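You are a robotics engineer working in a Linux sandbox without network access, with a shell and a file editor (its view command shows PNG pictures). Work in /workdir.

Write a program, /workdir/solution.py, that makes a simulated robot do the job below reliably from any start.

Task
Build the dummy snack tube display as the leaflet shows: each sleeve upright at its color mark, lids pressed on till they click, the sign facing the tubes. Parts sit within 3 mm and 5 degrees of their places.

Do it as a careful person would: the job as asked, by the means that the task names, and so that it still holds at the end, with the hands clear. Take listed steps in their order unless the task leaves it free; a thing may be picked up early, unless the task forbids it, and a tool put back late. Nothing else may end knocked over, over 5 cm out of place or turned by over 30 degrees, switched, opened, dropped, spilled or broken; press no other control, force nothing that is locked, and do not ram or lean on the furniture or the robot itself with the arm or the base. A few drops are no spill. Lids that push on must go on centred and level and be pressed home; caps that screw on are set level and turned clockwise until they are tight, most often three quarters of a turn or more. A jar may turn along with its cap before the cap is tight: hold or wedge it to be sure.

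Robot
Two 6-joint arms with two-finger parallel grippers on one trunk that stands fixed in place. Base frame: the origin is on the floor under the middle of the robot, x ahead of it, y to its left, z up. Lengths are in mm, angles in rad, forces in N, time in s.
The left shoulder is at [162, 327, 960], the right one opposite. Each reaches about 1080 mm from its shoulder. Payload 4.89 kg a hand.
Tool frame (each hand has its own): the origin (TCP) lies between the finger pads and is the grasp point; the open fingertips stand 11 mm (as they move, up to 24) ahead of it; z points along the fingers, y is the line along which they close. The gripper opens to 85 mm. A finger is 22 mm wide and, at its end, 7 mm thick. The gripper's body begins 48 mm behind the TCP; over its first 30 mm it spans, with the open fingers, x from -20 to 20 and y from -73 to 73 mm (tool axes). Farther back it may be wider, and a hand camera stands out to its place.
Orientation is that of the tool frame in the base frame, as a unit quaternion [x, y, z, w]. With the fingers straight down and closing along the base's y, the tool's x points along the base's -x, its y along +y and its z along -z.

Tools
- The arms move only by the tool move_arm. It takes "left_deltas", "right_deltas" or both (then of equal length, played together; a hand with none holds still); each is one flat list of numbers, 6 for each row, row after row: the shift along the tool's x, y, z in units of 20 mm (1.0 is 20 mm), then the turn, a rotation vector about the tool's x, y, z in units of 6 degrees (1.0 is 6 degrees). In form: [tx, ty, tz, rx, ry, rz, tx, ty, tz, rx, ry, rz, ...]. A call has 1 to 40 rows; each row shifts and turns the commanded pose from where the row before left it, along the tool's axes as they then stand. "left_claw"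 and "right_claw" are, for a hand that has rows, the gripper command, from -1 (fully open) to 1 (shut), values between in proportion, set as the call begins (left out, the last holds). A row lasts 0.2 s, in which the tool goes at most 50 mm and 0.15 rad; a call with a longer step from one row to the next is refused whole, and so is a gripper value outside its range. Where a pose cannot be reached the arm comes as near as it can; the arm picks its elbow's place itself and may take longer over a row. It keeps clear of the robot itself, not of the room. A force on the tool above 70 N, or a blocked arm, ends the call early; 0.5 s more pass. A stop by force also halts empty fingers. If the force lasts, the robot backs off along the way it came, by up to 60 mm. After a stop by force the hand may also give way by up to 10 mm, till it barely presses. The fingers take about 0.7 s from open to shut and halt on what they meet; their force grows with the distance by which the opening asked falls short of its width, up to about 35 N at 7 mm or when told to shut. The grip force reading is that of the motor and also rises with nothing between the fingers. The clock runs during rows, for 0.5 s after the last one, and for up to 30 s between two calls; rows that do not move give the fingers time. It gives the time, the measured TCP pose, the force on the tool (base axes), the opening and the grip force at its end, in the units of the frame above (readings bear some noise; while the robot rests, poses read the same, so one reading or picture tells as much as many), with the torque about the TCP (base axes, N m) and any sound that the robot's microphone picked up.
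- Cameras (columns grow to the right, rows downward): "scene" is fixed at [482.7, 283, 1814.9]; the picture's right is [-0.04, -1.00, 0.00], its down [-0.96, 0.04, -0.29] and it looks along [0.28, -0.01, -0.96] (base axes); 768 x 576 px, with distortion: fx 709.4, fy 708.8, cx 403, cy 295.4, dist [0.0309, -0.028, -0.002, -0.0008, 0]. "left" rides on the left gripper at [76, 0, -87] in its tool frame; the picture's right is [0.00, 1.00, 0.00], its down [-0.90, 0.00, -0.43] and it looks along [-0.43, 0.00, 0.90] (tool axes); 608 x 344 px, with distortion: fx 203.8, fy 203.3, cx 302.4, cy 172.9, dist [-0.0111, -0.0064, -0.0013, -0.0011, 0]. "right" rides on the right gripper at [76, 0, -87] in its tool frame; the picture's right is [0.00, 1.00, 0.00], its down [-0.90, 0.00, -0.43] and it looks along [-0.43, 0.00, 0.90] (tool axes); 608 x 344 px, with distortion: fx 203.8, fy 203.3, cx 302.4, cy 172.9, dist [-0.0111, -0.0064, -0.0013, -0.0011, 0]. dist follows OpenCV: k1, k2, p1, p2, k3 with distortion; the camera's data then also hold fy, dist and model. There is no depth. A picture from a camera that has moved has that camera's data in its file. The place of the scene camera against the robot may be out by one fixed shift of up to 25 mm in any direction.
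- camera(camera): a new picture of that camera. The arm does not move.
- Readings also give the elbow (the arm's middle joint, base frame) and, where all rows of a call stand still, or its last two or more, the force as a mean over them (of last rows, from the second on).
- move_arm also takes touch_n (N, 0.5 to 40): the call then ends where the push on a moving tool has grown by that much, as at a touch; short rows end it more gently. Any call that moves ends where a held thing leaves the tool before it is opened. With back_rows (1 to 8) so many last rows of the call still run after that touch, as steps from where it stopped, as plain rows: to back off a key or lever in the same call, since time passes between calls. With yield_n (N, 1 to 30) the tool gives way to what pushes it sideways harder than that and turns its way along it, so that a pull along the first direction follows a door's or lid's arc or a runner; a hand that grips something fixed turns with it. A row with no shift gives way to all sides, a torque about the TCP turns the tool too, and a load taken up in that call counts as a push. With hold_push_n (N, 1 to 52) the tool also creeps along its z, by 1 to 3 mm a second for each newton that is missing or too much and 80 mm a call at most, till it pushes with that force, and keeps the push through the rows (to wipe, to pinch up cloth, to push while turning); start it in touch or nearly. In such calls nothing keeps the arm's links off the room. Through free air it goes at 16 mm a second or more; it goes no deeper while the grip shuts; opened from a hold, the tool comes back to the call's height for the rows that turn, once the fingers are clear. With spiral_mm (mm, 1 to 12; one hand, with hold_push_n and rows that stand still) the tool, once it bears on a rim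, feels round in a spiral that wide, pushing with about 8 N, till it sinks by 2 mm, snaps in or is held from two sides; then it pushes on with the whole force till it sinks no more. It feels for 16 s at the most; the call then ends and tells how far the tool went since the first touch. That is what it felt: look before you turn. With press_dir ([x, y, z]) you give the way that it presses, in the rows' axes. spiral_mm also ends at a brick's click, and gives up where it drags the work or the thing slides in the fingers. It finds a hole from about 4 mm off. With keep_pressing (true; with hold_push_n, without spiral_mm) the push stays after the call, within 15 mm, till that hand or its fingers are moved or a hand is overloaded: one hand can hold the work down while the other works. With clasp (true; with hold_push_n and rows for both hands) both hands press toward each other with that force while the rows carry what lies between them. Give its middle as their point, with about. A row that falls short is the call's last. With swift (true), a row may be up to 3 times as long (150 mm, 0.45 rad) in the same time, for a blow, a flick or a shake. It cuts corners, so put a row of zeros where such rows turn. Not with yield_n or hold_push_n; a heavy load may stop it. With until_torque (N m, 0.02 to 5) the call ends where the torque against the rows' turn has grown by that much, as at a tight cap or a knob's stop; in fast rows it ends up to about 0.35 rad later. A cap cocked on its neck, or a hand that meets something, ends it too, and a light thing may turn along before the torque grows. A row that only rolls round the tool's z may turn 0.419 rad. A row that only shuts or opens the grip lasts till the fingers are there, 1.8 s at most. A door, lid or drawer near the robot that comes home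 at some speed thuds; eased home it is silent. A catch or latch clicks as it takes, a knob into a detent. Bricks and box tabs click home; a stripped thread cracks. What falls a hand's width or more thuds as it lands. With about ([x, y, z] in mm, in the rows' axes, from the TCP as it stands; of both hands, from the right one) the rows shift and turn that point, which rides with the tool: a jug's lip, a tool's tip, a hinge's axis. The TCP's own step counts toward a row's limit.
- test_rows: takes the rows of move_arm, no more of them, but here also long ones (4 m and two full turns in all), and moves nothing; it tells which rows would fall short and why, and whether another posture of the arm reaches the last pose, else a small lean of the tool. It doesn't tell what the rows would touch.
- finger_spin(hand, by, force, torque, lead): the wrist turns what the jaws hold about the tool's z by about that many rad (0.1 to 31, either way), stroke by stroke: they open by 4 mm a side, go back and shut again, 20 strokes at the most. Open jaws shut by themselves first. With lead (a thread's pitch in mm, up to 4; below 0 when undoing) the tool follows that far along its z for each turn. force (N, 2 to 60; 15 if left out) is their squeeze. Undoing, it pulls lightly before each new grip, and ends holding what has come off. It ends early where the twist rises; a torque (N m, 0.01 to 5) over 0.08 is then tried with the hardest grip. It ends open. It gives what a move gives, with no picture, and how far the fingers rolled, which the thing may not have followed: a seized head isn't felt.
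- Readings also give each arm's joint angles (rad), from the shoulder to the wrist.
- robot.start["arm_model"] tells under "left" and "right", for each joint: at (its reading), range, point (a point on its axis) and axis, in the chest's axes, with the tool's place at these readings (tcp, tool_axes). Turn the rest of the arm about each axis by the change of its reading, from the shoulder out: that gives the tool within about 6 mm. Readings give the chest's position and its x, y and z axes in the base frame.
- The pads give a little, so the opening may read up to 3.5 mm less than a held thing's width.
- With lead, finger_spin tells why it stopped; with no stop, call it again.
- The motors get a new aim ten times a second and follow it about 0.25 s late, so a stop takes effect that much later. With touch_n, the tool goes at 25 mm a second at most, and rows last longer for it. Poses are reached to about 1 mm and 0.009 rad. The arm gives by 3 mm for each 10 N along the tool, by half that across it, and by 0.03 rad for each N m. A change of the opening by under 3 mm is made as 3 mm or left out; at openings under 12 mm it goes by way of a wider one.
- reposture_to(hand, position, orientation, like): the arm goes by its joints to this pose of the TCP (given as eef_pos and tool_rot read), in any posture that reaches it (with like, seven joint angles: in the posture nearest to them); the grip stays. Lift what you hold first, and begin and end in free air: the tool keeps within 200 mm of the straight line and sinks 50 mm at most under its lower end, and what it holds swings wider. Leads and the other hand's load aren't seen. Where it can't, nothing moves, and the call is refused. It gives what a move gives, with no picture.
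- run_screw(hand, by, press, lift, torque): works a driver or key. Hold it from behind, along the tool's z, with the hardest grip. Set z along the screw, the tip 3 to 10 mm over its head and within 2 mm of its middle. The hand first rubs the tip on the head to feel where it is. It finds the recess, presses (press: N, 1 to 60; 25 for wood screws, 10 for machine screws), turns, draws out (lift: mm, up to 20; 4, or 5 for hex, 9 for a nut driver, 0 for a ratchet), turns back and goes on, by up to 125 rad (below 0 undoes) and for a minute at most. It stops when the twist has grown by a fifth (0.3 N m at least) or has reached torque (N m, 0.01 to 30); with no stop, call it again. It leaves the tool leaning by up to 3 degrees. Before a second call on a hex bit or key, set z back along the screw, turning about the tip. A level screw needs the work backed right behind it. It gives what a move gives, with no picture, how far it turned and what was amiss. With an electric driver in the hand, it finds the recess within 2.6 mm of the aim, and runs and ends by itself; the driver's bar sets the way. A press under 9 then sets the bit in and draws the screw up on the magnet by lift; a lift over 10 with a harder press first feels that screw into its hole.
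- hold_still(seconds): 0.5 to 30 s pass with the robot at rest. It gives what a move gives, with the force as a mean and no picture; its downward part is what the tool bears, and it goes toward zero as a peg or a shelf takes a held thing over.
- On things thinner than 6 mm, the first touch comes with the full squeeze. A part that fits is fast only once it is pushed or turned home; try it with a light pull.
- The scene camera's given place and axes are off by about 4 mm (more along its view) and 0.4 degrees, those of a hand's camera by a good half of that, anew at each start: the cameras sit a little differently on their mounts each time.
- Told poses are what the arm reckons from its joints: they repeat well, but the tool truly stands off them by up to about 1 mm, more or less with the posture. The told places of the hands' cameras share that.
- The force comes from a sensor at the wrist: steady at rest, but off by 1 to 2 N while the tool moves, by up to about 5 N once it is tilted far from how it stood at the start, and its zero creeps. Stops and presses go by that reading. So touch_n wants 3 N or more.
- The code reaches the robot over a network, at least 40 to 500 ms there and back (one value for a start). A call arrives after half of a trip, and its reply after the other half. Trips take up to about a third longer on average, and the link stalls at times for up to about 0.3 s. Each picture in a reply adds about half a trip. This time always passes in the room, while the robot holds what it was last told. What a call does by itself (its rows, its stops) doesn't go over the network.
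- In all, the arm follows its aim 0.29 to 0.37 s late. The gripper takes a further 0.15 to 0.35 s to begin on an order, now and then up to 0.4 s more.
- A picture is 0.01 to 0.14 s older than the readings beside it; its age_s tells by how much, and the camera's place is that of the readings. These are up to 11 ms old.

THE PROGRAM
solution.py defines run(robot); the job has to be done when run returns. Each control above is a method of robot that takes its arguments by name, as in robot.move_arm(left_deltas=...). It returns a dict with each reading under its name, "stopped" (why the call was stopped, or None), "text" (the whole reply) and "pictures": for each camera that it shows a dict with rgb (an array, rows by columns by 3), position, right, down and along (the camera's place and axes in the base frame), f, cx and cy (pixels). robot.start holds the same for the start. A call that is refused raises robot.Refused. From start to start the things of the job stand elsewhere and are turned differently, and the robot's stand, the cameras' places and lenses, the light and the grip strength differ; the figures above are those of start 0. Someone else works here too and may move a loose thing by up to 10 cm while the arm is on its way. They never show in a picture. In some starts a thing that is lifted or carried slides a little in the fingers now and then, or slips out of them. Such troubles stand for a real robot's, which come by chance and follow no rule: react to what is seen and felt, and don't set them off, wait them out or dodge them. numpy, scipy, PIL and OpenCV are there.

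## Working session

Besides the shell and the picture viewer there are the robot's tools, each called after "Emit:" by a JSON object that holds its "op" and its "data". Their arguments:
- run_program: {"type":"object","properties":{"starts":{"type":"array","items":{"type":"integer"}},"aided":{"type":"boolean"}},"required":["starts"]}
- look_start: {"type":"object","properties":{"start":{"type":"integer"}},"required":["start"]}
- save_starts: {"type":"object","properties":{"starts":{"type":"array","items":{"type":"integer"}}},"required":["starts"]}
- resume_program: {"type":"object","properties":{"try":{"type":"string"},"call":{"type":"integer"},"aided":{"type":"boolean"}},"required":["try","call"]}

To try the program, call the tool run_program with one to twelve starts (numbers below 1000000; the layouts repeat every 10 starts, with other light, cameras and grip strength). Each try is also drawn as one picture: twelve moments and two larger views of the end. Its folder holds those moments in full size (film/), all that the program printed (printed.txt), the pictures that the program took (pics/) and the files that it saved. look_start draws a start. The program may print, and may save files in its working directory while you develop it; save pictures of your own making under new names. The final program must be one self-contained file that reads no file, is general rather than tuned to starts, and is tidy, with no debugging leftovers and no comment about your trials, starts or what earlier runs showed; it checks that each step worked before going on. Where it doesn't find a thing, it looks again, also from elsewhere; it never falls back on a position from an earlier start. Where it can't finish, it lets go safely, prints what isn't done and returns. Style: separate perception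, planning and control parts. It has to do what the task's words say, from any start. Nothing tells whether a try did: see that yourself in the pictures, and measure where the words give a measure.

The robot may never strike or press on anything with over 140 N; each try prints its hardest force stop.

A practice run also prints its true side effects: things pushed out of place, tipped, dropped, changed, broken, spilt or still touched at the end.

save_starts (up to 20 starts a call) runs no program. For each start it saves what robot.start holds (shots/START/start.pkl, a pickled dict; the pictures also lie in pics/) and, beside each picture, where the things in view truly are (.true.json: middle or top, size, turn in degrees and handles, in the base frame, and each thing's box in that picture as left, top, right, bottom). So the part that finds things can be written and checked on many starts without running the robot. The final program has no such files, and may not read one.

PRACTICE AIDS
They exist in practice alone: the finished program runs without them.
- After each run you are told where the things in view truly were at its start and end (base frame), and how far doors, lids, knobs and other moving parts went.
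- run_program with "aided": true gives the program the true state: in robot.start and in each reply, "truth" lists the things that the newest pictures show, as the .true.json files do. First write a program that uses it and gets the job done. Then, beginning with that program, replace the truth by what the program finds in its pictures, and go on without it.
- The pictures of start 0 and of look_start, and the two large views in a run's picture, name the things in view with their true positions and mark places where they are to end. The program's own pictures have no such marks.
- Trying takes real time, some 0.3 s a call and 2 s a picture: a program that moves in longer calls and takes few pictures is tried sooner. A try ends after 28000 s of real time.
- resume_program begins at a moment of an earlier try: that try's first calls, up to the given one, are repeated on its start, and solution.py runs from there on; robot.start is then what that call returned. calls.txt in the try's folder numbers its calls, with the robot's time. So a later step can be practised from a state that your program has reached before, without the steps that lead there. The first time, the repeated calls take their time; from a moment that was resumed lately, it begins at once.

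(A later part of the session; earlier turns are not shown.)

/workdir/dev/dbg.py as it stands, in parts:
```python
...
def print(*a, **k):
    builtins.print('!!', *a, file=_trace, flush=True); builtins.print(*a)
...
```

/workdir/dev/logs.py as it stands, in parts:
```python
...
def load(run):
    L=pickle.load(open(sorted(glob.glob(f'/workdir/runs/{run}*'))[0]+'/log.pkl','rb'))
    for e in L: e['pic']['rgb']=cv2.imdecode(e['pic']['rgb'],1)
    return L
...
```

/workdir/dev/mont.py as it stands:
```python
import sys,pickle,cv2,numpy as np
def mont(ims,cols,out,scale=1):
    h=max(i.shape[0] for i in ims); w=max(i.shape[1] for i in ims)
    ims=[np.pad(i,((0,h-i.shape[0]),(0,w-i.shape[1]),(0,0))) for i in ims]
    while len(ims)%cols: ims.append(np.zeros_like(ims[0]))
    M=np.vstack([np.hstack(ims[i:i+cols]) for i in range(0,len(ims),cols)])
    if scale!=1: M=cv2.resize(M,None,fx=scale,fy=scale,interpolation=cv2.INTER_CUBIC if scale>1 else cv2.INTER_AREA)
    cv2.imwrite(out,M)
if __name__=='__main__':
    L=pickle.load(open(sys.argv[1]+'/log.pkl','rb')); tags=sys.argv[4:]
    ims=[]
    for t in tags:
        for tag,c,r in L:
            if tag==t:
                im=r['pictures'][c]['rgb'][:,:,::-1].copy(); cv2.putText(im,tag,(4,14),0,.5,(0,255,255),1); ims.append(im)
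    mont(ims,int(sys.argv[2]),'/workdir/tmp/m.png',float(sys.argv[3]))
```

```bash
cd /workdir/dev; cat dbg.py resume.py show.sh lib.py logs.py sub.py; ls ../runs
```

```text
# ---------------------------------------------------------------- dev only
import pickle, time, builtins, sys, traceback
np.set_printoptions(precision=1, suppress=True, linewidth=220)
_trace = open('trace.txt', 'w')
def print(*a, **k):
    builtins.print('!!', *a, file=_trace, flush=True); builtins.print(*a)
def dbg(*a):
    builtins.print(*a, file=_trace, flush=True)
class D:
    log = []; job = None; truth = []; t0 = time.process_time()
def _caller():
    names = [f.name for f in traceback.extract_stack()[:-2] if hasattr(Job, f.name) and f.name not in ('run', 'look', 'look_from_above', 'go', 'travel')]
    return '/'.join(names[-2:])
_call0 = Hand._call
def _call(h, rows, **options):
    out = _call0(h, rows, **options); r = h.rig.readings
    o = ' '.join(f"{k.split('_')[0] if 'claw' not in k else 'open'}={round((1 - v) * 42.5) if 'claw' in k else v}" for k, v in options.items() if k != 'press_dir')
    extra = [l for l in r['text'].split('\n') if not l.startswith(('left_', 'right_', 'chest', 'time_s', 'left joints', 'right joints', 'stopped'))]
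    e = Rotation.from_matrix(h.frame.R @ h.aim.R.T).as_rotvec() * 1000
    dbg(f" . {r['time_s']} {_caller()} {h.name[0]} n{len(rows)} {o} p{h.frame.p} e{h.frame.p - h.aim.p} r{e.round(0).astype(int)} F{h.force} {('T%s' % (np.array(h._reading('torque'))*100).astype(int)) if 'sign' in _caller() else ''} w{h.opening}", 'TOUCH' if 'as much as' in (out or '') else (out or '')[:150], extra or '')
    return out
Hand._call = _call
def _picture(rig, camera):
    reply = rig.robot.camera(camera=camera); p = dict(reply['pictures'][camera]); D.truth = reply.get('truth') or []
    p['rgb'] = cv2.imencode('.jpg' if D.jpg else '.png', np.asarray(p['rgb']), [cv2.IMWRITE_JPEG_QUALITY, 97] if D.jpg else [cv2.IMWRITE_PNG_COMPRESSION, 1])[1]
    D.log.append(dict(tag=_caller(), cam=camera, pic=p, truth=D.truth, world=pickle.dumps(_plain(D.job.world)), readings={k: v for k, v in rig.readings.items() if k not in ('pictures', 'text', 'truth', 'arm_model')}))
    dbg(f" # {len(D.log) - 1} {camera} {_caller()} cpu {time.process_time() - D.t0:.0f}")
    for t in D.truth:
        key = t['name']; c = np.array(t['centre'], float)
        if key == 'display sign' and 'sign' in _caller() and D.job.world.stand: dbg('   true sign', c, 'in slot', D.job.world.slot().to_local(c), 'yaw', t['yaw'], 'tilt', t['tilt'], t['foot_top_z'])
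        if t.get('tilt', 0) > 8 and key != 'leaflet': dbg('   TILTED', key, c, t['tilt'])
    return reply['pictures'][camera]
D.jpg = False
Rig.picture = _picture
def _plain(o):
    if isinstance(o, (list, tuple)): return [_plain(v) for v in o]
    if isinstance(o, dict): return {k: _plain(v) for k, v in o.items()}
    if isinstance(o, (World, Thing, Frame, Calibration, Arm)): return dict({k: _plain(v) for k, v in vars(o).items()}, _type=type(o).__name__, _id=id(o))
    return o
NAMES = {'weight': 'weight', 'core': 'core', 'sleeve': 'sleeve', 'lid': 'lid', 'sign': 'display sign', 'stand': 'stand', 'rest': 'rest'}
def terr(kind, centre):
    c = [t for t in D.truth if t['name'].endswith(NAMES.get(kind, '?'))]
    if not c: return ''
    t = min(c, key=lambda t: np.linalg.norm(np.array(t['centre']) - centre))
    return f"err{centre - np.array(t['centre'])} tilt {t.get('tilt')}"
def _wrap(cls, name, show):
    f = getattr(cls, name)
    def g(*a, **k):
        t = time.process_time(); out = f(*a, **k); s = show(out, *a, **k)
        if s: dbg(f"   {name} {s}" + (f" ({time.process_time() - t:.0f}s)" if time.process_time() - t > 2 else ''))
        return out
    setattr(cls, name, g)
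def _things(w): return ' '.join(f"{t.kind[:2]}{(t.color or '')[:1]}({t.centre[0]:.0f},{t.centre[1]:.0f}{'' if t.upright else ',t%.0f' % np.degrees(t.frame.tilt)})" for t in w.things())
_wrap(World, 'survey', lambda o, w, *a, **k: ('' if w.is_complete() else 'LACKING ') + (_things(w) if D.__dict__.get('last') != (n := len(w.things())) else '') + (setattr(D, 'last', len(w.things())) or ''))
_wrap(World, 'measure', lambda o, w, v, p, **k: (f"{p.kind} {p.centre} {o} e{p.error:.1f} {terr(p.kind, p.centre)}" if o is False or sys._getframe(2).f_code.co_name == 'take' else ''))
_wrap(World, 'measure_stand', lambda o, w, *a: f"{o} {w.stand.frame.p} {np.degrees(w.stand.frame.yaw):.2f} {terr('stand', w.stand.centre)}")
_wrap(World, 'calibrate_hand', lambda o, w, n, v: f"{o} n{len(v)} z{w.table_z:.1f} {w.cameras[n].correction.p}")
_wrap(World, 'read_marks', lambda o, *a: str(o))
_wrap(World, 'measure_held', lambda o, w, v, tool, g: 'NONE' if o is None else (('same' if o is g else f"SLID {o.p - g.p} {np.degrees(angle_between(o, g)):.1f}") + ' ' + terr(w.held.kind, Thing(w.held.kind, tool @ o).centre)))
_wrap(World, 'measure_placed', lambda o, w, v, p: f"{o} {w.stand.frame.to_local(p.frame.p)} {terr(p.kind, p.centre)}")
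_wrap(World, 'measure_sign', lambda o, w, v: f"{o} {w.sign.centre} yaw {np.degrees(w.sign.frame.yaw):.1f} tilt {np.degrees(w.sign.frame.tilt):.1f} {terr('sign', w.sign.centre)}")
_take0 = Job.take
def _take(job, hand, move):
    dbg(f"== {move.part.kind} {move.part.color or ''} {move.part.centre} yaw/lean {np.degrees(tool_pose(move.pick)[3:5])} to {np.degrees(tool_pose(move.hover)[3]):.0f} cost {move.cost:.0f}")
    return _take0(job, hand, move)
Job.take = _take
def _restore(o, memo):
    if isinstance(o, list): return [_restore(v, memo) for v in o]
    if isinstance(o, dict) and '_type' in o:
        if o['_id'] in memo: return memo[o['_id']]
        x = memo[o['_id']] = object.__new__(globals()[o['_type']])
        for k, v in o.items():
            if k[0] != '_': object.__setattr__(x, k, _restore(v, memo))
        return x
    if isinstance(o, dict): return {k: _restore(v, memo) for k, v in o.items()}
    return o
D.calls = 0; D.steps = []
class Counting:
    def __init__(s, robot): s._r = robot; s.start = robot.start; s.Refused = robot.Refused
    def __getattr__(s, n):
        f = getattr(s._r, n)
        def g(**k):
            D.calls += 1
            return f(**k)
        return g
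_next0 = Job.next_step
def _next(job):
    out = _next0(job)
    state = dict(world=job.world, job={k: v for k, v in vars(job).items() if k not in ('rig', 'world', 'hand', 'helper')}, main=job.hand.name,
                 hands=[{k: v for k, v in vars(h).items() if k != 'rig'} for h in job.rig.hands], readings={k: v for k, v in job.rig.readings.items() if k not in ('pictures', 'truth')})
    D.steps.append((D.calls, out and out[0], pickle.dumps(_plain(state)))); dbg(f"--- step {len(D.steps) - 1} call {D.calls}: {out and out[0]}")
    return out
Job.next_step = _next
RESUME = None
def _job(robot):
    if not RESUME: return Job(robot)
    D.calls = RESUME[0]; s = _restore(pickle.loads(RESUME[2]), {})
    job, rig = object.__new__(Job), object.__new__(Rig); rig.robot, rig.readings, rig.hands = robot, s['readings'], []
    for v in s['hands']:
        h = object.__new__(Hand); vars(h).update(v, rig=rig); rig.hands.append(h)
    _R = Rig; globals()['Rig'] = lambda r: rig; Job.__init__(job, robot); globals()['Rig'] = _R
    for k, v in vars(World()).items(): vars(s['world']).setdefault(k, v)
    vars(job).update(s['job'], world=s['world']); job.hand, job.helper = sorted(rig.hands, key=lambda h: h.name != s['main'])
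    return job
def run(robot):
    D.job = _job(Counting(robot))
    try:
        D.job.run()
    except Exception:
        print(traceback.format_exc())
    finally:
        pickle.dump(D.log, open('log.pkl', 'wb')); pickle.dump(D.steps, open('steps.pkl', 'wb'))
        builtins.print(f"t={D.job.rig.readings['time_s']:.0f} cpu={time.process_time() - D.t0:.0f} pics={len(D.log)}")
import sys,pickle,glob,os
d=sorted(glob.glob(f'/workdir/runs/{sys.argv[1]}*'))[0]; S=pickle.load(open(d+'/steps.pkl','rb'))
s=S[int(sys.argv[2])] if sys.argv[2].lstrip('-').isdigit() else [s for s in S if s[1] and sys.argv[2] in s[1]][0]
os.system('sh /workdir/dev/build.sh dbg.py '+' '.join(sys.argv[3:]))
open('/workdir/solution.py','a').write(f'\nRESUME = {s!r}\n'); print('try',os.path.basename(d),'call',s[0],s[1])
sed -e 's/  */ /g' -e 's/\[ /[/g' -e 's/[a-z_]*\/\([a-z_]*\)/\1/' -e 's/ cpu [0-9]*//' $(ls -d /workdir/runs/$1* | head -1)/trace.txt | cut -c1-${2:-170}
import sys,pickle,json,glob
sys.path.insert(0,'/workdir/dev')
from logs import load
from mont import mont
for _f in ('p0_head','p1_see','p1_world','p2_plan'):
    exec(compile(open(f'/workdir/dev/{_f}.py').read(),_f,'exec'),globals())
np.set_printoptions(precision=2,suppress=True,linewidth=200)
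def small(v): return Frame(np.array(v[:3],float),turn(v[3:6]))
def tcp(r,name): return Frame(np.array(r[name+'_eef_pos'],float),Rotation.from_quat(r[name+'_tool_rot']).as_matrix())
def mkview(e,corr=Frame(np.zeros(3))):
    v=View(e['pic'],corr if isinstance(corr,Calibration) else Calibration(0.,corr))
    if e['cam']!='scene':
        b=hand_balls(e['readings'][e['cam']+'_width']); b[:,:3]=tcp(e['readings'],e['cam']).to_world(b[:,:3]); v.mask_robot(b)
    return v
def truth_things(T):
    out=[]
    for t in T:
        n=t['name']; c=t['centre']; y=math.radians(t['yaw']); z=t['foot_top_z'][0]
        if n=='display stand': out.append(Thing('stand',standing(c[0],c[1],740,y)))
        elif n=='display sign': out.append(Thing('sign',standing(c[0],c[1],z,y)))
        elif n=='sign rest': out.append(Thing('rest',standing(c[0],c[1],z,y-np.pi/2)))
        elif n in('tube lid','wooden core','ballast weight') or 'sleeve' in n:
            k=n.split()[-1]; th=Thing(k,standing(c[0],c[1],z),1.0,np.array([50.*(n.split()[0]==q) for q in COLORS])); th.tilt=t['tilt']; out.append(th)
    return out
def draw(s,pose,glow=0,k=3,im=None):
    if im is None: im=cv2.resize(np.clip(s.view.rgb[:,:,::-1],0,255).astype(np.uint8),None,fx=k,fy=k,interpolation=cv2.INTER_CUBIC)
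    e=s.errors(pose,glow)
    for p,t,er in zip(s.view.lens(pose.to_world(s.points)),s.trust,e):
        c=(0,255,0) if abs(er)<.8 and t>.3 else (0,0,255)
        cv2.circle(im,tuple(np.rint((p+.5)*k-.5).astype(int)),1,c,-1)
    return im
MOUNT=Frame(np.array([75.68,0,-87.]),Rotation.from_euler('xyz',[-.4453,0,np.pi/2]).as_matrix())
def ktcp(e): return camera_frame(e['pic'])@MOUNT.inverse()
def restore(e):
    memo={}
    def go(o):
        if isinstance(o,list): return [go(v) for v in o]
        if isinstance(o,dict) and '_type' in o:
            if o['_id'] in memo: return memo[o['_id']]
            c=globals()[o['_type']]; x=object.__new__(c); memo[o['_id']]=x
            for k,v in o.items():
                if k[0]!='_': object.__setattr__(x,k,go(v))
            return x
        if isinstance(o,dict): return {k:go(v) for k,v in o.items()}
        return o
    w=go(pickle.loads(e['world']))
    for k,v in vars(World()).items():
        if not hasattr(w,k): setattr(w,k,v)
    return w
def wview(e,w=None):
    w=w or restore(e); v=View(e['pic'],w.cameras[e['cam']])
    if e['cam']!='scene': v.mask_robot(ktcp(e).carry(hand_balls(e['readings'][e['cam']+'_width'])))
    else:
        st=pickle.load(open('/workdir/shots/0/start.pkl','rb'))
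        for n in('left','right'):
            f=tcp(e['readings'],n); v.mask_robot(np.vstack([Arm(n,st).balls(f),f.carry(hand_balls(e['readings'][n+'_width']))]))
    return w,v
def base(v,k=2,mask=True):
    im=np.clip(v.rgb[:,:,::-1],0,255).astype(np.uint8).copy()
    if mask: im[np.isfinite(v.robot_depth),0]=200
    return cv2.resize(im,None,fx=k,fy=k,interpolation=cv2.INTER_CUBIC)
def show(v,thing,depth=None,k=2,im=None,reach=1.5):
    s=Sighting(v,thing.kind,v.robot_depth if depth is None else depth); pose=v.frame.inverse()@thing.frame; s.search(pose,reach)
    return draw(s,pose,0,k,base(v,k) if im is None else im)
import pickle,cv2,numpy as np,sys,glob
sys.path.insert(0,'/workdir/dev')
from mont import mont
def load(run):
    L=pickle.load(open(sorted(glob.glob(f'/workdir/runs/{run}*'))[0]+'/log.pkl','rb'))
    for e in L: e['pic']['rgb']=cv2.imdecode(e['pic']['rgb'],1)
    return L
if __name__=='__main__':
    L=load(sys.argv[1]); ims=[]
    for t in sys.argv[4:]:
        for i,e in enumerate(L):
            if e['tag']==t or str(i)==t:
                im=e['pic']['rgb'][:,:,::-1].copy()
                if im.shape[0]>400: im=cv2.resize(im,(459,344),interpolation=cv2.INTER_AREA)
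                cv2.putText(im,f"{i} {e['tag']}",(4,14),0,.5,(0,255,255),1); ims.append(im)
    mont(ims,int(sys.argv[2]),'/workdir/tmp/m.png',float(sys.argv[3]))
def sub(f,a,b,n=1):
    f='/workdir/dev/'+f; s=open(f).read(); assert s.count(a)>=1,(f,a); open(f,'w').write(s.replace(a,b) if n==0 else s.replace(a,b,n))
def between(f,a,b,new):
    f='/workdir/dev/'+f; s=open(f).read(); i=s.index(a); j=s.index(b,i) if b else len(s); open(f,'w').write(s[:i]+new+s[j:])
002_start7
003_start0
004_start0
005_start0
006_start0
007_start0
008_start1
008_start12
008_start15
008_start18
008_start19
008_start3
008_start4
008_start7
009_start20
010_start20
011_start20
011_start21
012_start20
012_start21
013_start20
013_start21
```

```bash
cd /workdir/dev; sh show.sh 013_start21 200 | tail -n 90; cat ../runs/013_start21/printed.txt | head -30; ls ../runs/013_start21 ../runs/013_start21/film
```

```text
 . 397.2 press_lid l n3 p[774.2 333.3 885.6] e[0. -0.2 -0.4] r[-2 -1 0] F[0.1 -0.3 1.2] w0.0 
 . 398.8 press_lid l n4 touch=4 p[774.1 333.5 880.2] e[-0.1 -0. 6.2] r[-2 -1 0] F[0.2 0.2 1.3] w0.0 TOUCH 
 . 401.1 press_lid l n6 hold=30 p[774.8 333.6 878.2] e[0.7 0.1 -2. ] r[4 -1 0] F[-5.8 0.3 30.6] w0.0 ['heard: snap']
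 . 403.4 press_lid l n7 p[774. 333.4 923.5] e[-0.1 -0.1 -16.7] r[4 -1 0] F[0.2 -0.6 -0.3] w0.0 
 # 82 left press_lid
--- step 12 call 201: lid 2
== lid [880.5 5.7 746.6] lean [130. -12.] to 130 cost 13
 . 410.0 take l n21 open=83 p[866.2 23.5 867.2] e[0.8 -0.3 -0.2] r[-1 0 0] F[0.3 0.1 -0.2] w83.7 
 # 83 left take
 . 415.9 take l n7 touch=8 p[879.7 8. 762.2] e[-0.4 1.1 -0.4] r[-1 -1 0] F[0. 0.4 1. ] w83.7 
 # 84 left take
 measure lid [880.8 6. 746.6] True e0.5 err[-1.2 -0. -0.4] tilt 0
 . 419.3 take l n3 open=52 p[880.4 8. 762.7] e[0. 0. 0.1] r[-1 -1 -1] F[0.1 0.6 1. ] w58.9 
 # 85 left take
 measure lid [881.2 6.4 746.6] True e0.5 err[-0.8 -0.6 -1.4] tilt 0
 . 422.2 carry l n3 p[880.3 7.8 782.6] e[0. -0.2 -0.1] r[-1 -1 0] F[-0.2 0.2 -0.4] w58.9 
 . 427.6 carry l n22 p[838.2 276. 888.9] e[0.2 -1. 1.1] r[-1 -1 1] F[-0.2 0.4 0.2] w58.9 
 # 86 left line_up
 measure_held same err[-0.9 -0.5 -0.5] tilt 0
 measure_stand True [765.2 323.2 739.9] 139.03 err[-0.8 0.2 0.4] tilt 0
 . 429.9 line_up l n4 p[838.1 278. 880. ] e[-0.2 0.1 -0.2] r[-1 -1 0] F[-0.1 -0.1 0.6] w58.9 
 # 87 left line_up
 measure_held same err[-1.4 -0.5 -0.7] tilt 0
 measure_stand True [764.8 323.5 740.1] 139.05 err[-1.2 0.5 0.6] tilt 0
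 . 433.1 insert l n7 touch=5 p[837.5 278. 864.8] e[-0.4 -0.1 3.9] r[-1 -1 0] F[0.6 0.5 1. ] w58.9 TOUCH 
 . 435.1 release l n3 open=71 p[837.5 278. 864.8] e[0. 0. 0.] r[-1 -1 0] F[0.3 0.4 0.4] w71.3 ['heard: snap']
 . 437.3 back_off l n6 p[829.9 287.5 923.3] e[0.4 -0.1 -0.2] r[-1 -1 0] F[0. 0.1 0. ] w71.3 
 # 88 left add_part
 measure_stand True [765.5 323. 740.3] 138.99 err[-0.5 -0. 0.8] tilt 0
 measure_placed True [-86.3 -13.3 101.5] err[-0.7 -0.6 0. ] tilt 0
--- step 13 call 216: pressing the lid at the green mark
 . 443.0 press_lid l n21 open=0 p[839.6 277. 911. ] e[0.2 0.6 0.5] r[-1 1 3] F[0.1 0. 0.6] w0.0 
 # 89 left press_lid
 . 445.1 press_lid l n3 p[838.5 276.3 886.3] e[-0.8 -0.1 -0.2] r[0 5 2] F[-0.3 -0.2 0.3] w0.0 
 . 446.9 press_lid l n4 touch=4 p[838.7 276.2 880.3] e[-0.6 -0.2 5.8] r[0 3 2] F[-0.2 0.2 1.2] w0.0 TOUCH 
 . 449.1 press_lid l n6 hold=30 p[839.2 276.2 879.7] e[0.5 0. -0.6] r[2 -3 2] F[-6.1 1.2 29.7] w0.0 
 . 451.3 press_lid l n6 hold=40 p[839.4 276.2 879.6] e[0.7 0. -0.7] r[2 -5 0] F[-5.9 0.7 38.7] w0.0 
 . 453.5 press_lid l n6 hold=50 p[839.8 276.3 879.5] e[1.1 0.1 -0.8] r[2 -5 0] F[-7.5 0.7 49.4] w0.0 
 . 456.3 press_lid l n9 p[838.8 276.5 931.7] e[0.1 0.3 -28.6] r[4 3 0] F[-0.1 0.2 0.4] w0.0 
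 # 90 left press_lid
!! pressing the lid at the green mark: the lid doesn't click
 . 458.8 recover l n3 open=14 p[838.8 276.5 931.2] e[0. 0. 0.] r[3 2 1] F[0.1 0.1 0.4] w14.0 
 . 460.9 back_off l n6 p[838.4 275.8 991. ] e[-0.4 -0.7 -0.2] r[3 2 1] F[0.1 0.7 0. ] w14.0 
 # 91 left recover
 . 466.9 park l n22 open=85 p[373.8 634.1 1099.9] e[0.1 -0.5 0. ] r[2 0 1] F[0.8 -0.1 0.2] w84.8 
 # 92 scene search
--- step 14 call 230: pressing the lid at the green mark
 . 473.2 press_lid l n23 open=0 p[839.9 276.6 910.7] e[0.6 0.2 0.2] r[0 0 1] F[0. 0.2 -0.2] w0.0 
 # 93 left press_lid
 . 475.0 press_lid l n2 p[839.3 276.3 886.7] e[-0. -0. 0.2] r[0 3 1] F[0.1 -0.1 0.5] w0.0 
 . 476.9 press_lid l n4 touch=4 p[839.4 276.1 879.6] e[0.1 -0.2 5.1] r[0 1 1] F[-0.1 0.5 2.1] w0.0 TOUCH 
 . 479.1 press_lid l n6 hold=30 p[839.4 276.7 879. ] e[0. 0.6 -0.6] r[0 -5 1] F[-2.8 0.2 30.1] w0.0 
 . 481.2 press_lid l n6 hold=40 p[839.7 276.7 878.9] e[0.3 0.6 -0.7] r[0 -7 1] F[-5. 0.5 39.1] w0.0 
 . 483.4 press_lid l n6 hold=50 p[840.4 276.5 878.7] e[1. 0.4 -0.9] r[2 -9 -1] F[-6.7 1. 49.7] w0.0 
 . 486.2 press_lid l n9 p[838.7 276.8 931.5] e[-0.7 0.7 -28.1] r[4 1 -1] F[-0.2 -0.5 -0.6] w0.0 
 # 94 left press_lid
!! pressing the lid at the green mark: the lid doesn't click
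 . 488.6 recover l n3 open=14 p[839. 276.9 931.8] e[0. 0. -0.1] r[3 0 0] F[-0.2 -0.4 -0.6] w14.0 
 . 490.8 back_off l n6 p[839. 276.7 991.9] e[-0. -0.2 0. ] r[3 0 0] F[0.6 0. 0.5] w14.0 
 # 95 left recover
 . 496.6 park l n22 open=85 p[373.7 633.4 1100.5] e[-0. -1.2 0.6] r[1 -2 0] F[0.5 1. 0.2] w85.3 
 # 96 scene search
--- step 15 call 244: pressing the lid at the green mark
 . 502.9 press_lid l n23 open=0 p[839.4 276.4 910.2] e[0.1 -0. -0.3] r[-1 -2 0] F[0.4 0. 0.2] w0.0 
 # 97 left press_lid
 . 505.0 press_lid l n3 p[839.4 276.3 887.1] e[0. -0.1 0.6] r[-1 1 0] F[0.9 0.4 0.2] w0.0 
 . 506.7 press_lid l n4 touch=4 p[839.7 276.1 880.5] e[0.3 -0.3 6. ] r[-1 -1 0] F[-0.3 0.1 1.5] w0.0 TOUCH 
 . 508.9 press_lid l n6 hold=30 p[839.8 276.3 879.8] e[0.1 0.2 -0.7] r[-1 -7 0] F[-3.7 0.2 29.3] w0.0 
 . 511.1 press_lid l n6 hold=40 p[840.1 276.3 879.8] e[0.4 0.2 -0.7] r[-1 -7 0] F[-5. 0.6 38.4] w0.0 
 . 513.3 press_lid l n6 hold=50 p[840.4 276.4 879.6] e[0.7 0.3 -0.9] r[-1 -9 0] F[-6.8 0.5 49.2] w0.0 
 . 516.0 press_lid l n9 p[839.4 276.5 932.3] e[-0.3 0.4 -28.2] r[3 -1 0] F[0.6 0.1 0.4] w0.0 
 # 98 left press_lid
!! pressing the lid at the green mark: the lid doesn't click
 . 518.7 recover l n3 open=14 p[839.4 276.5 931.4] e[0. 0. -0.2] r[2 -2 -1] F[0.3 -0.1 0.3] w14.0 
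 . 520.9 back_off l n6 p[838.9 276.7 991.3] e[-0.5 0.2 -0.3] r[2 -2 -1] F[0.2 0.1 -0.5] w14.0 
 # 99 left recover
 . 526.8 park l n22 open=85 p[374.5 633.4 1100. ] e[0.7 -1.1 0.1] r[-1 4 -4] F[1.5 0.1 0.3] w84.8 
 # 100 scene search
--- step 16 call 258: pressing the lid at the green mark
 . 533.1 press_lid l n23 open=0 p[840. 276.3 910.2] e[0.6 -0. -0.3] r[3 -2 -4] F[0.1 -0.1 0.2] w0.0 
 # 101 left press_lid
 . 535.1 press_lid l n2 p[839.5 276.5 887.1] e[0.1 0.2 0.5] r[3 -2 -2] F[0.4 0.3 0.4] w0.0 
 . 536.9 press_lid l n4 touch=4 p[840. 276.7 879.8] e[0.6 0.4 5.2] r[3 -2 -2] F[0.1 0.5 0.8] w0.0 TOUCH 
 . 539.1 press_lid l n6 hold=30 p[839.7 276.8 879.2] e[-0.3 0.1 -0.6] r[3 -8 -2] F[-2.8 0.7 29.3] w0.0 
 . 541.3 press_lid l n6 hold=40 p[839.8 276.8 879.1] e[-0.2 0.1 -0.7] r[3 -10 -2] F[-4.8 1.1 40.4] w0.0 
 . 543.5 press_lid l n6 hold=50 p[839.9 276.7 879. ] e[-0.1 0. -0.8] r[7 -12 -2] F[-5.9 2.7 49.2] w0.0 
 . 546.3 press_lid l n9 p[839.2 276.6 931.7] e[-0.8 -0.1 -28.1] r[1 0 -2] F[0.3 0.3 -0.6] w0.0 
 # 102 left press_lid
!! pressing the lid at the green mark: the lid doesn't click
 . 552.4 park l n23 open=85 p[373.7 633.3 1100.4] e[-0. -1.3 0.5] r[-1 5 3] F[1.3 -0.2 0.4] w84.8 
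pressing the lid at the green mark: the lid doesn't click
pressing the lid at the green mark: the lid doesn't click
pressing the lid at the green mark: the lid doesn't click
pressing the lid at the green mark: the lid doesn't click
t=552 cpu=48 pics=103
../runs/013_start21:
calls.txt
film
film.png
log.pkl
pics
printed.txt
solution.py
steps.pkl
trace.txt

../runs/013_start21/film:
00_0s.png
01_34s.png
02_67s.png
03_91s.png
04_114s.png
05_147s.png
06_198s.png
07_250s.png
08_311s.png
09_389s.png
10_497s.png
11_553s.png
```

View /workdir/start0/pics/000_scene.png

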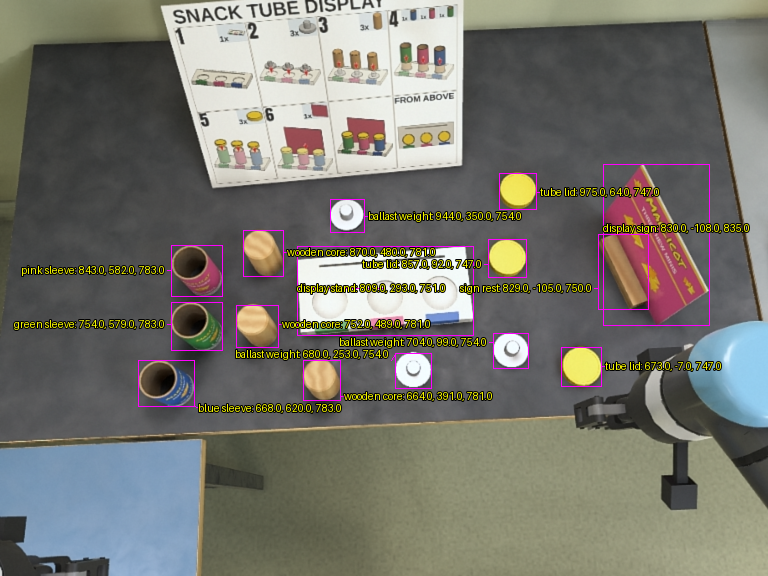

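```bash
cd /workdir/dev; cat > /tmp/a.py <<'E'
exec(open('/workdir/dev/lib.py').read())
L=load('013_start21')
for i in list(range(78,103)):
    e=L[i]
    print(i,e['tag'],[(t['name'][:5],t['centre'],t.get('tilt'),t['foot_top_z']) for t in e['truth'] if abs(t['centre'][0]-841)<12 and abs(t['centre'][1]-277)<12 or t['name']=='display stand'])
print([t for t in L[90]['truth'] if 'lid' in t['name']][0])
E
python3 /tmp/a.py; grep -n heard ../runs/01[0-9]_*/trace.txt | cut -c1-220
```

```text
78 insert/line_up [('displ', [766.0, 323.0, 751.0], 0, [740.0, 763.0]), ('balla', [840.0, 277.0, 772.0], 0, [758.0, 787.0]), ('green', [840.0, 277.0, 810.0], 0, [767.0, 853.0]), ('woode', [840.0, 276.0, 808.0], 0, [767.0, 850.0])]
79 insert/line_up [('displ', [766.0, 323.0, 751.0], 0, [740.0, 763.0]), ('balla', [840.0, 277.0, 772.0], 0, [758.0, 787.0]), ('green', [840.0, 277.0, 810.0], 0, [767.0, 853.0]), ('woode', [840.0, 276.0, 808.0], 0, [767.0, 850.0])]
80 add_part [('displ', [766.0, 323.0, 751.0], 0, [740.0, 763.0]), ('balla', [840.0, 277.0, 772.0], 0, [758.0, 787.0]), ('green', [840.0, 277.0, 810.0], 0, [767.0, 853.0]), ('woode', [840.0, 276.0, 808.0], 0, [767.0, 850.0])]
81 press_lid [('displ', [766.0, 323.0, 751.0], 0, [740.0, 763.0]), ('balla', [840.0, 277.0, 772.0], 0, [758.0, 787.0]), ('green', [840.0, 277.0, 810.0], 0, [767.0, 853.0]), ('woode', [840.0, 276.0, 808.0], 0, [767.0, 850.0])]
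82 press_lid [('displ', [766.0, 323.0, 751.0], 0, [740.0, 763.0]), ('balla', [840.0, 277.0, 772.0], 0, [758.0, 787.0]), ('green', [840.0, 277.0, 810.0], 0, [767.0, 853.0]), ('woode', [840.0, 276.0, 808.0], 0, [767.0, 850.0])]
83 add_part/take [('displ', [766.0, 323.0, 751.0], 0, [740.0, 763.0]), ('balla', [840.0, 277.0, 772.0], 0, [758.0, 787.0]), ('green', [840.0, 277.0, 810.0], 0, [767.0, 853.0]), ('woode', [840.0, 276.0, 808.0], 0, [767.0, 850.0])]
84 add_part/take [('displ', [766.0, 323.0, 751.0], 0, [740.0, 763.0]), ('balla', [840.0, 277.0, 772.0], 0, [758.0, 787.0]), ('green', [840.0, 277.0, 810.0], 0, [767.0, 853.0]), ('woode', [840.0, 276.0, 808.0], 0, [767.0, 850.0])]
85 add_part/take [('displ', [766.0, 323.0, 751.0], 0, [740.0, 763.0]), ('balla', [840.0, 277.0, 772.0], 0, [758.0, 787.0]), ('green', [840.0, 277.0, 810.0], 0, [767.0, 853.0]), ('woode', [840.0, 276.0, 808.0], 0, [767.0, 850.0])]
86 insert/line_up [('displ', [766.0, 323.0, 751.0], 0, [740.0, 763.0]), ('balla', [840.0, 277.0, 772.0], 0, [758.0, 787.0]), ('green', [840.0, 277.0, 810.0], 0, [767.0, 853.0]), ('woode', [840.0, 276.0, 808.0], 0, [767.0, 850.0]), ('tube ', [840.0, 275.0, 873.0], 0, [866.0, 881.0])]
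87 insert/line_up [('displ', [766.0, 323.0, 751.0], 0, [740.0, 763.0]), ('balla', [840.0, 277.0, 772.0], 0, [758.0, 787.0]), ('green', [840.0, 277.0, 810.0], 0, [767.0, 853.0]), ('woode', [840.0, 276.0, 808.0], 0, [767.0, 850.0]), ('tube ', [840.0, 277.0, 865.0], 0, [858.0, 873.0])]
88 add_part [('displ', [766.0, 323.0, 751.0], 0, [740.0, 763.0]), ('balla', [840.0, 277.0, 772.0], 0, [758.0, 787.0]), ('green', [840.0, 277.0, 810.0], 0, [767.0, 853.0]), ('woode', [840.0, 276.0, 808.0], 0, [767.0, 850.0]), ('tube ', [840.0, 277.0, 849.0], 0, [842.0, 857.0])]
89 press_lid [('displ', [766.0, 323.0, 751.0], 0, [740.0, 763.0]), ('balla', [840.0, 277.0, 772.0], 0, [758.0, 787.0]), ('green', [840.0, 277.0, 810.0], 0, [767.0, 853.0]), ('woode', [840.0, 276.0, 808.0], 0, [767.0, 850.0]), ('tube ', [840.0, 277.0, 849.0], 0, [842.0, 857.0])]
90 press_lid [('displ', [766.0, 323.0, 751.0], 0, [740.0, 763.0]), ('balla', [841.0, 277.0, 772.0], 0, [758.0, 787.0]), ('green', [842.0, 276.0, 810.0], 0, [767.0, 853.0]), ('woode', [841.0, 276.0, 808.0], 0, [767.0, 850.0]), ('tube ', [841.0, 277.0, 849.0], 0, [842.0, 857.0])]
91 recover [('displ', [766.0, 323.0, 751.0], 0, [740.0, 763.0]), ('balla', [841.0, 277.0, 772.0], 0, [758.0, 787.0]), ('green', [842.0, 276.0, 810.0], 0, [767.0, 853.0]), ('woode', [841.0, 276.0, 808.0], 0, [767.0, 850.0]), ('tube ', [841.0, 277.0, 849.0], 0, [842.0, 857.0])]
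92 recover/search [('displ', [766.0, 323.0, 751.0], 0, [740.0, 763.0]), ('balla', [841.0, 277.0, 772.0], 0, [758.0, 787.0]), ('green', [842.0, 276.0, 810.0], 0, [767.0, 853.0]), ('tube ', [841.0, 277.0, 849.0], 0, [842.0, 857.0])]
93 press_lid [('displ', [766.0, 323.0, 751.0], 0, [740.0, 763.0]), ('balla', [841.0, 277.0, 772.0], 0, [758.0, 787.0]), ('green', [842.0, 276.0, 810.0], 0, [767.0, 853.0]), ('tube ', [841.0, 277.0, 849.0], 0, [842.0, 857.0])]
94 press_lid [('displ', [766.0, 323.0, 751.0], 0, [740.0, 763.0]), ('balla', [841.0, 277.0, 772.0], 0, [758.0, 787.0]), ('green', [842.0, 276.0, 810.0], 0, [767.0, 853.0]), ('tube ', [842.0, 277.0, 849.0], 0, [842.0, 857.0])]
95 recover [('displ', [766.0, 323.0, 751.0], 0, [740.0, 763.0]), ('balla', [841.0, 277.0, 772.0], 0, [758.0, 787.0]), ('green', [842.0, 276.0, 810.0], 0, [767.0, 853.0]), ('tube ', [842.0, 277.0, 849.0], 0, [842.0, 857.0])]
96 recover/search [('displ', [766.0, 323.0, 751.0], 0, [740.0, 763.0]), ('balla', [841.0, 277.0, 772.0], 0, [758.0, 787.0]), ('green', [842.0, 276.0, 810.0], 0, [767.0, 853.0]), ('tube ', [842.0, 277.0, 849.0], 0, [842.0, 857.0])]
97 press_lid [('displ', [766.0, 323.0, 751.0], 0, [740.0, 763.0]), ('balla', [841.0, 277.0, 772.0], 0, [758.0, 787.0]), ('green', [842.0, 276.0, 810.0], 0, [767.0, 853.0]), ('tube ', [842.0, 277.0, 849.0], 0, [842.0, 857.0])]
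98 press_lid [('displ', [766.0, 323.0, 751.0], 0, [740.0, 763.0]), ('balla', [842.0, 277.0, 772.0], 0, [758.0, 787.0]), ('green', [843.0, 276.0, 810.0], 0, [767.0, 853.0]), ('tube ', [843.0, 277.0, 849.0], 0, [842.0, 857.0])]
99 recover [('displ', [766.0, 323.0, 751.0], 0, [740.0, 763.0]), ('balla', [842.0, 277.0, 772.0], 0, [758.0, 787.0]), ('green', [843.0, 276.0, 810.0], 0, [767.0, 853.0]), ('tube ', [843.0, 277.0, 849.0], 0, [842.0, 857.0])]
100 recover/search [('displ', [766.0, 323.0, 751.0], 0, [740.0, 763.0]), ('balla', [842.0, 277.0, 772.0], 0, [758.0, 787.0]), ('green', [843.0, 276.0, 810.0], 0, [767.0, 853.0]), ('tube ', [843.0, 277.0, 849.0], 0, [842.0, 857.0])]
101 press_lid [('displ', [766.0, 323.0, 751.0], 0, [740.0, 763.0]), ('balla', [842.0, 277.0, 772.0], 0, [758.0, 787.0]), ('green', [843.0, 276.0, 810.0], 0, [767.0, 853.0]), ('tube ', [843.0, 277.0, 849.0], 0, [842.0, 857.0])]
102 press_lid [('displ', [766.0, 323.0, 751.0], 0, [740.0, 763.0]), ('balla', [842.0, 277.0, 772.0], 0, [758.0, 787.0]), ('green', [843.0, 277.0, 810.0], 0, [767.0, 853.0]), ('tube ', [843.0, 277.0, 849.0], 0, [842.0, 857.0])]
{'name': 'tube lid', 'centre': [745.0, -54.0, 747.0], 'size': [59.0, 59.0, 15.0], 'yaw': 19.0, 'tilt': 0, 'foot_top_z': [740.0, 755.0]}
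../runs/013_start20/trace.txt:371: . 501.2 press_lid l n6 hold=30 p[796.7 292.3 879.1] e[ 0.4  0.4 -1.8] r[ 0 -4 -2] F[-6.8  0.7 29.5]  w0.0  ['heard: snap']
../runs/013_start20/trace.txt:404: . 551.9 press_lid l n6 hold=30 p[798.  205.  879.5] e[ 0.3  0.  -1.5] r[ 5 -1  0] F[-4.8  2.9 28.5]  w0.0  ['heard: snap']
../runs/013_start20/trace.txt:448: . 628.4 press_lid l n6 hold=30 p[791.6 378.1 879.3] e[ 0.2 -0.2 -2.1] r[ 0 -7 -3] F[-6.1 -1.3 30. ]  w0.0  ['heard: snap']
../runs/013_start21/trace.txt:328: . 401.1 press_lid l n6 hold=30 p[774.8 333.6 878.2] e[ 0.7  0.1 -2. ] r[ 4 -1  0] F[-5.8  0.3 30.6]  w0.0  ['heard: snap']
../runs/013_start21/trace.txt:351: . 435.1 add_part/release l n3 open=71 p[837.5 278.  864.8] e[0. 0. 0.] r[-1 -1  0] F[0.3 0.4 0.4]  w71.3  ['heard: snap']
```

```bash
cd /workdir/dev; sh show.sh 013_start20 200 | tail -n 62
```

```text
 measure_placed True [-86.5 -13.5 101.8] err[-0. -0.2 0.6] tilt 0
--- step 18 call 276: pressing the lid at the green mark
 . 622.2 press_lid l n14 open=0 p[792.2 378.8 910.6] e[0.2 0.1 -0.5] r[1 -1 -4] F[-0.4 0.3 0.8] w0.0 
 # 113 left press_lid
 . 624.4 press_lid l n2 p[791.5 378.3 886.9] e[-0.4 -0.4 -0.2] r[1 0 -3] F[-0.4 0. 0.8] w0.0 
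 . 626.1 press_lid l n4 touch=4 p[791.4 378.3 881.4] e[-0.5 -0.4 6.3] r[1 0 -3] F[-0.8 0.3 2. ] w0.0 TOUCH 
 . 628.4 press_lid l n6 hold=30 p[791.6 378.1 879.3] e[0.2 -0.2 -2.1] r[0 -7 -3] F[-6.1 -1.3 30. ] w0.0 ['heard: snap']
 . 630.9 press_lid l n7 p[791.3 378.4 925. ] e[-0.1 0.1 -16.4] r[0 -7 -3] F[-0.6 0.2 0.5] w0.0 
 # 114 left press_lid
--- step 19 call 283: the sign
 . 635.6 look_at l n15 p[772.4 -60.1 1014.7] e[0. -0.1 -0.4] r[-1 4 -1] F[0.4 -0.2 0.9] T[5 12 3] w0.0 
 # 115 left look_at
 true sign [830. -108. 835.] in slot [401.3 -39.2 88.4] yaw -162.0 tilt 2 [745.0, 925.0]
 . 639.1 look_at l n9 p[827.1 -33.4 1015.5] e[-0.7 0.7 0.3] r[4 0 0] F[0.6 0.2 0.6] T[5 7 -2] w0.0 
 # 116 left look_at
 true sign [830. -108. 835.] in slot [401.3 -39.2 88.4] yaw -162.0 tilt 2 [745.0, 925.0]
 measure_sign True [830.2 -108. 835. ] yaw -162.3 tilt 1.8 err[0.2 0. -0. ] tilt 2
 . 644.4 take_sign l n14 open=40 p[755.7 -136.4 965.8] e[0.5 -0.2 -0.4] r[-4 2 3] F[-0.9 0.2 0.5] T[-3 -10 0] w40.0 
 # 117 left take_sign
 true sign [830. -108. 835.] in slot [401.3 -39.2 88.4] yaw -162.0 tilt 2 [745.0, 925.0]
 measure_sign True [830.2 -108.1 834.8] yaw -162.3 tilt 1.8 err[0.2 -0.1 -0.2] tilt 2
 . 648.4 take_sign l n4 touch=6 p[763.2 -132. 917.2] e[0.2 0.3 0.4] r[-5 0 3] F[-0.6 -0.2 0.8] T[-1 -7 -1] w40.0 
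 # 118 left take_sign
 true sign [830. -108. 835.] in slot [401.3 -39.2 88.4] yaw -162.0 tilt 2 [745.0, 925.0]
 . 650.5 take_sign l n2 p[763.1 -132.1 917.2] e[0.1 0.2 0.4] r[-4 0 2] F[-0.5 -0.2 0.7] T[-1 -6 -1] w40.0 
 . 652.8 take_sign l n3 open=0 p[763.1 -132. 917.2] e[0.1 0.3 0.4] r[-2 0 2] F[-0.6 0.5 0.7] T[-1 -6 -1] w2.9 
 # 119 left take_sign
 true sign [830. -108. 835.] in slot [401.3 -39.2 88.4] yaw -162.0 tilt 2 [745.0, 925.0]
 . 655.6 carry l n4 p[763.1 -131.7 941.6] e[0. 0.2 -0.5] r[-4 0 2] F[-0.6 -0.4 -0.2] T[3 -3 1] w2.9 
 . 661.1 carry l n22 p[858.4 214.1 948.3] e[0.8 0.2 0.1] r[0 -6 -7] F[-1. -0.2 0.2] T[-7 -14 -3] w2.9 
 # 120 left insert_sign
 true sign [856. 292. 873.] in slot [2.5 1.3 126.4] yaw -88.0 tilt 5 [774.0, 972.0]
 measure_stand True [809. 293. 740.7] -87.97 err[-0. -0. 1.2] tilt 0
 . 663.6 insert_sign l n4 p[857.6 213.2 941.2] e[0.2 -0.6 0.4] r[0 0 -6] F[-0.8 0.4 0.3] T[-14 -11 -3] w2.9 
 # 121 left insert_sign
 true sign [855. 292. 866.] in slot [2.6 -0.1 119.3] yaw -88.0 tilt 5 [767.0, 965.0]
 measure_stand True [809.1 293.1 740.9] -87.92 err[0.1 0.1 1.4] tilt 0
 . 667.4 insert_sign l n10 touch=3 p[857.1 213.2 930.5] e[-0.4 -0.3 -0.8] r[0 -5 -5] F[-0.8 0.2 0.3] T[-10 -18 -5] w2.9 
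 # 122 left insert_sign
 true sign [855. 292. 855.] in slot [2.8 -0.2 108.1] yaw -88.0 tilt 5 [756.0, 954.0]
 . 669.7 insert_sign l n3 touch=3 p[856.9 208.4 931.1] e[-0.4 0.4 0.1] r[0 -3 -4] F[-0.7 0.6 0. ] T[-15 -19 -2] w2.9 
 . 672.6 insert_sign l n9 touch=3 p[856.9 223.2 929.7] e[0.2 0.1 0.5] r[-1 1 3] F[-0.1 0.4 -0.2] T[-9 -23 -1] w2.9 
 # 123 left insert_sign
 true sign [854. 295. 848.] in slot [-0.3 -1.1 101.1] yaw -88.0 tilt 0 [757.0, 938.0]
 . 675.7 insert_sign l n7 touch=4 p[857.4 223.9 918.3] e[0.4 0.8 1.7] r[1 4 3] F[-0.6 0.5 4.1] T[-13 -22 -1] w2.9 
 # 124 left insert_sign
 true sign [855. 295. 836.] in slot [-0.2 -0.1 89.1] yaw -88.0 tilt 0 [746.0, 926.0]
 . 678.4 add_sign l n3 open=30 p[856.4 223.1 917. ] e[-0.9 -0.6 -1.4] r[0 1 3] F[-0.6 0.2 0.7] T[-7 -8 -1] w30.1 
 # 125 left add_sign
 true sign [852. 295. 836.] in slot [-0.3 -3.1 89.1] yaw -88.0 tilt 2 [746.0, 926.0]
 . 681.3 back_off l n6 p[856.6 214.7 965.5] e[-0.1 0.2 -0.6] r[0 1 2] F[-1.1 0.2 -0.1] T[-4 -14 -4] w30.1 
 # 126 left add_sign
 true sign [852. 295. 836.] in slot [-0.3 -3.1 89.1] yaw -88.0 tilt 2 [746.0, 926.0]
 . 687.0 look_at l n20 p[792.2 259.2 1016.9] e[0.4 0.2 0.7] r[4 2 -2] F[-0.6 -0.5 0.5] T[0 -4 1] w30.1 
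 # 127 left look_at
 true sign [852. 295. 836.] in slot [-0.3 -3.1 89.1] yaw -88.0 tilt 2 [746.0, 926.0]
 . 690.6 look_at l n9 p[786. 319.6 1015.8] e[-0.5 -0.4 -0.3] r[4 -3 0] F[0.4 -0.6 0.5] T[7 11 4] w30.1 
 # 128 left look_at
 true sign [852. 295. 836.] in slot [-0.3 -3.1 89.1] yaw -88.0 tilt 2 [746.0, 926.0]
 measure_sign True [852.3 295.2 836.2] yaw -87.9 tilt 2.0 err[0.3 0.2 0.2] tilt 2
--- step 20 call 314: None
 . 696.4 park l n20 open=85 p[374.2 635.7 1099.6] e[0.5 1. -0.4] r[0 0 2] F[-0.1 -0.2 0.5] w85.1 
```

```bash
cd /workdir/runs/013_start20; tail -n 24 calls.txt | cut -c1-150; cd /workdir/dev; cat > /tmp/a.py <<'E'
import pickle,glob,json
for s in range(10):
    T=json.load(open(glob.glob(f'/workdir/shots/{s}/**/*scene.true.json',recursive=True)[0]))
    T=T if isinstance(T,list) else T.get('things',T)
    print(s,[(t['name'],t.get('centre'),t.get('tilt'),t.get('yaw')) for t in T if 'sign' in t['name'] or 'stand' in t['name']])
E
python3 /tmp/a.py
```

```text
292 650.5 s move_arm
293 652.8 s move_arm
294 653.2 s camera
295 655.6 s move_arm
296 661.1 s move_arm
297 661.5 s camera
298 663.6 s move_arm
299 664.0 s camera
300 667.4 s move_arm
301 667.8 s camera
302 669.7 s move_arm
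303 672.6 s move_arm
304 673.0 s camera
305 675.7 s move_arm
306 676.1 s camera
307 678.4 s move_arm
308 678.8 s camera
309 681.3 s move_arm
310 681.7 s camera
311 687.0 s move_arm
312 687.4 s camera
313 690.6 s move_arm
314 691.0 s camera
315 696.4 s move_arm
0 [('display stand', [809.0, 293.0, 751.0], 0, -88.0), ('display sign', [830.0, -108.0, 835.0], 2, -162.0), ('sign rest', [829.0, -105.0, 750.0], 0, -72.0)]
1 [('display stand', [766.0, 323.0, 751.0], 0, 139.0), ('display sign', [877.0, -129.0, 835.0], 2, -172.0)]
2 [('display stand', [820.0, 306.0, 751.0], 0, -90.0), ('display sign', [772.0, -129.0, 835.0], 2, -150.0), ('sign rest', [771.0, -127.0, 750.0], 0, -60.0)]
3 [('display stand', [850.0, 446.0, 751.0], 0, -91.0), ('display sign', [796.0, -122.0, 835.0], 2, -146.0), ('sign rest', [795.0, -120.0, 750.0], 0, -56.0)]
4 [('display stand', [848.0, 307.0, 751.0], 0, -68.0), ('display sign', [916.0, -116.0, 835.0], 2, -150.0)]
5 [('display stand', [824.0, 327.0, 751.0], 0, 148.0), ('display sign', [825.0, -119.0, 835.0], 2, -164.0), ('sign rest', [824.0, -117.0, 750.0], 0, -74.0)]
6 [('display stand', [811.0, 315.0, 751.0], 0, -96.0), ('display sign', [775.0, -130.0, 835.0], 2, 157.0)]
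7 [('display stand', [849.0, -453.0, 751.0], 0, -98.0), ('display sign', [510.0, -690.0, 835.0], 2, 137.0), ('sign rest', [512.0, -687.0, 750.0], 0, -133.0)]
8 [('display stand', [752.0, -418.0, 751.0], 0, -133.0), ('display sign', [447.0, -695.0, 835.0], 2, 126.0), ('sign rest', [449.0, -693.0, 750.0], 0, -144.0)]
9 [('display stand', [845.0, 323.0, 751.0], 0, 18.0), ('display sign', [768.0, -104.0, 835.0], 2, -169.0), ('sign rest', [767.0, -101.0, 750.0], 0, -79.0)]
```

```bash
cd /workdir; cat > solution.py <<'E'
import numpy as np
from scipy.spatial.transform import Rotation
np.set_printoptions(precision=1,suppress=True)
def run(robot):
    S={'r':None}
    def show(tag,r):
        p=robot.camera(camera='left')
        t=[t for t in p['truth'] if t['name']=='display sign'][0]
        print(tag,np.array(r['left_eef_pos']),np.array(r['left_contact_force']),np.array(r['left_torque'])*100,r['left_width'],t['centre'],t['tilt'])
        S['r']=r
    def mv(tag,d=(0,0,0),op=None,n=3):
        R=Rotation.from_quat(S['r']['left_tool_rot']).as_matrix()
        k=dict(left_deltas=list(map(float,np.r_[np.tile(np.r_[R.T@np.array(d,float)/20/2,0,0,0],2),np.zeros(6*n)])))
        if op is not None: k['left_claw']=float(np.clip(1-op/42.5,-1,1))
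        show(tag,robot.move_arm(**k))
    show('start',robot.hold_still(seconds=.5))
    mv('up',(0,0,1.2))
    mv('open6',op=6)
    show('wait',robot.hold_still(seconds=2))
    mv('open14',op=14)
    show('wait',robot.hold_still(seconds=2))
    for dx in (0,1,1,-1,-1,-1,-1):
        mv('shut',op=0)
        mv('shift %s'%dx,(dx,0,0))
        mv('open14',op=14)
        show('wait',robot.hold_still(seconds=1))
E
```

```text
(no output)
```

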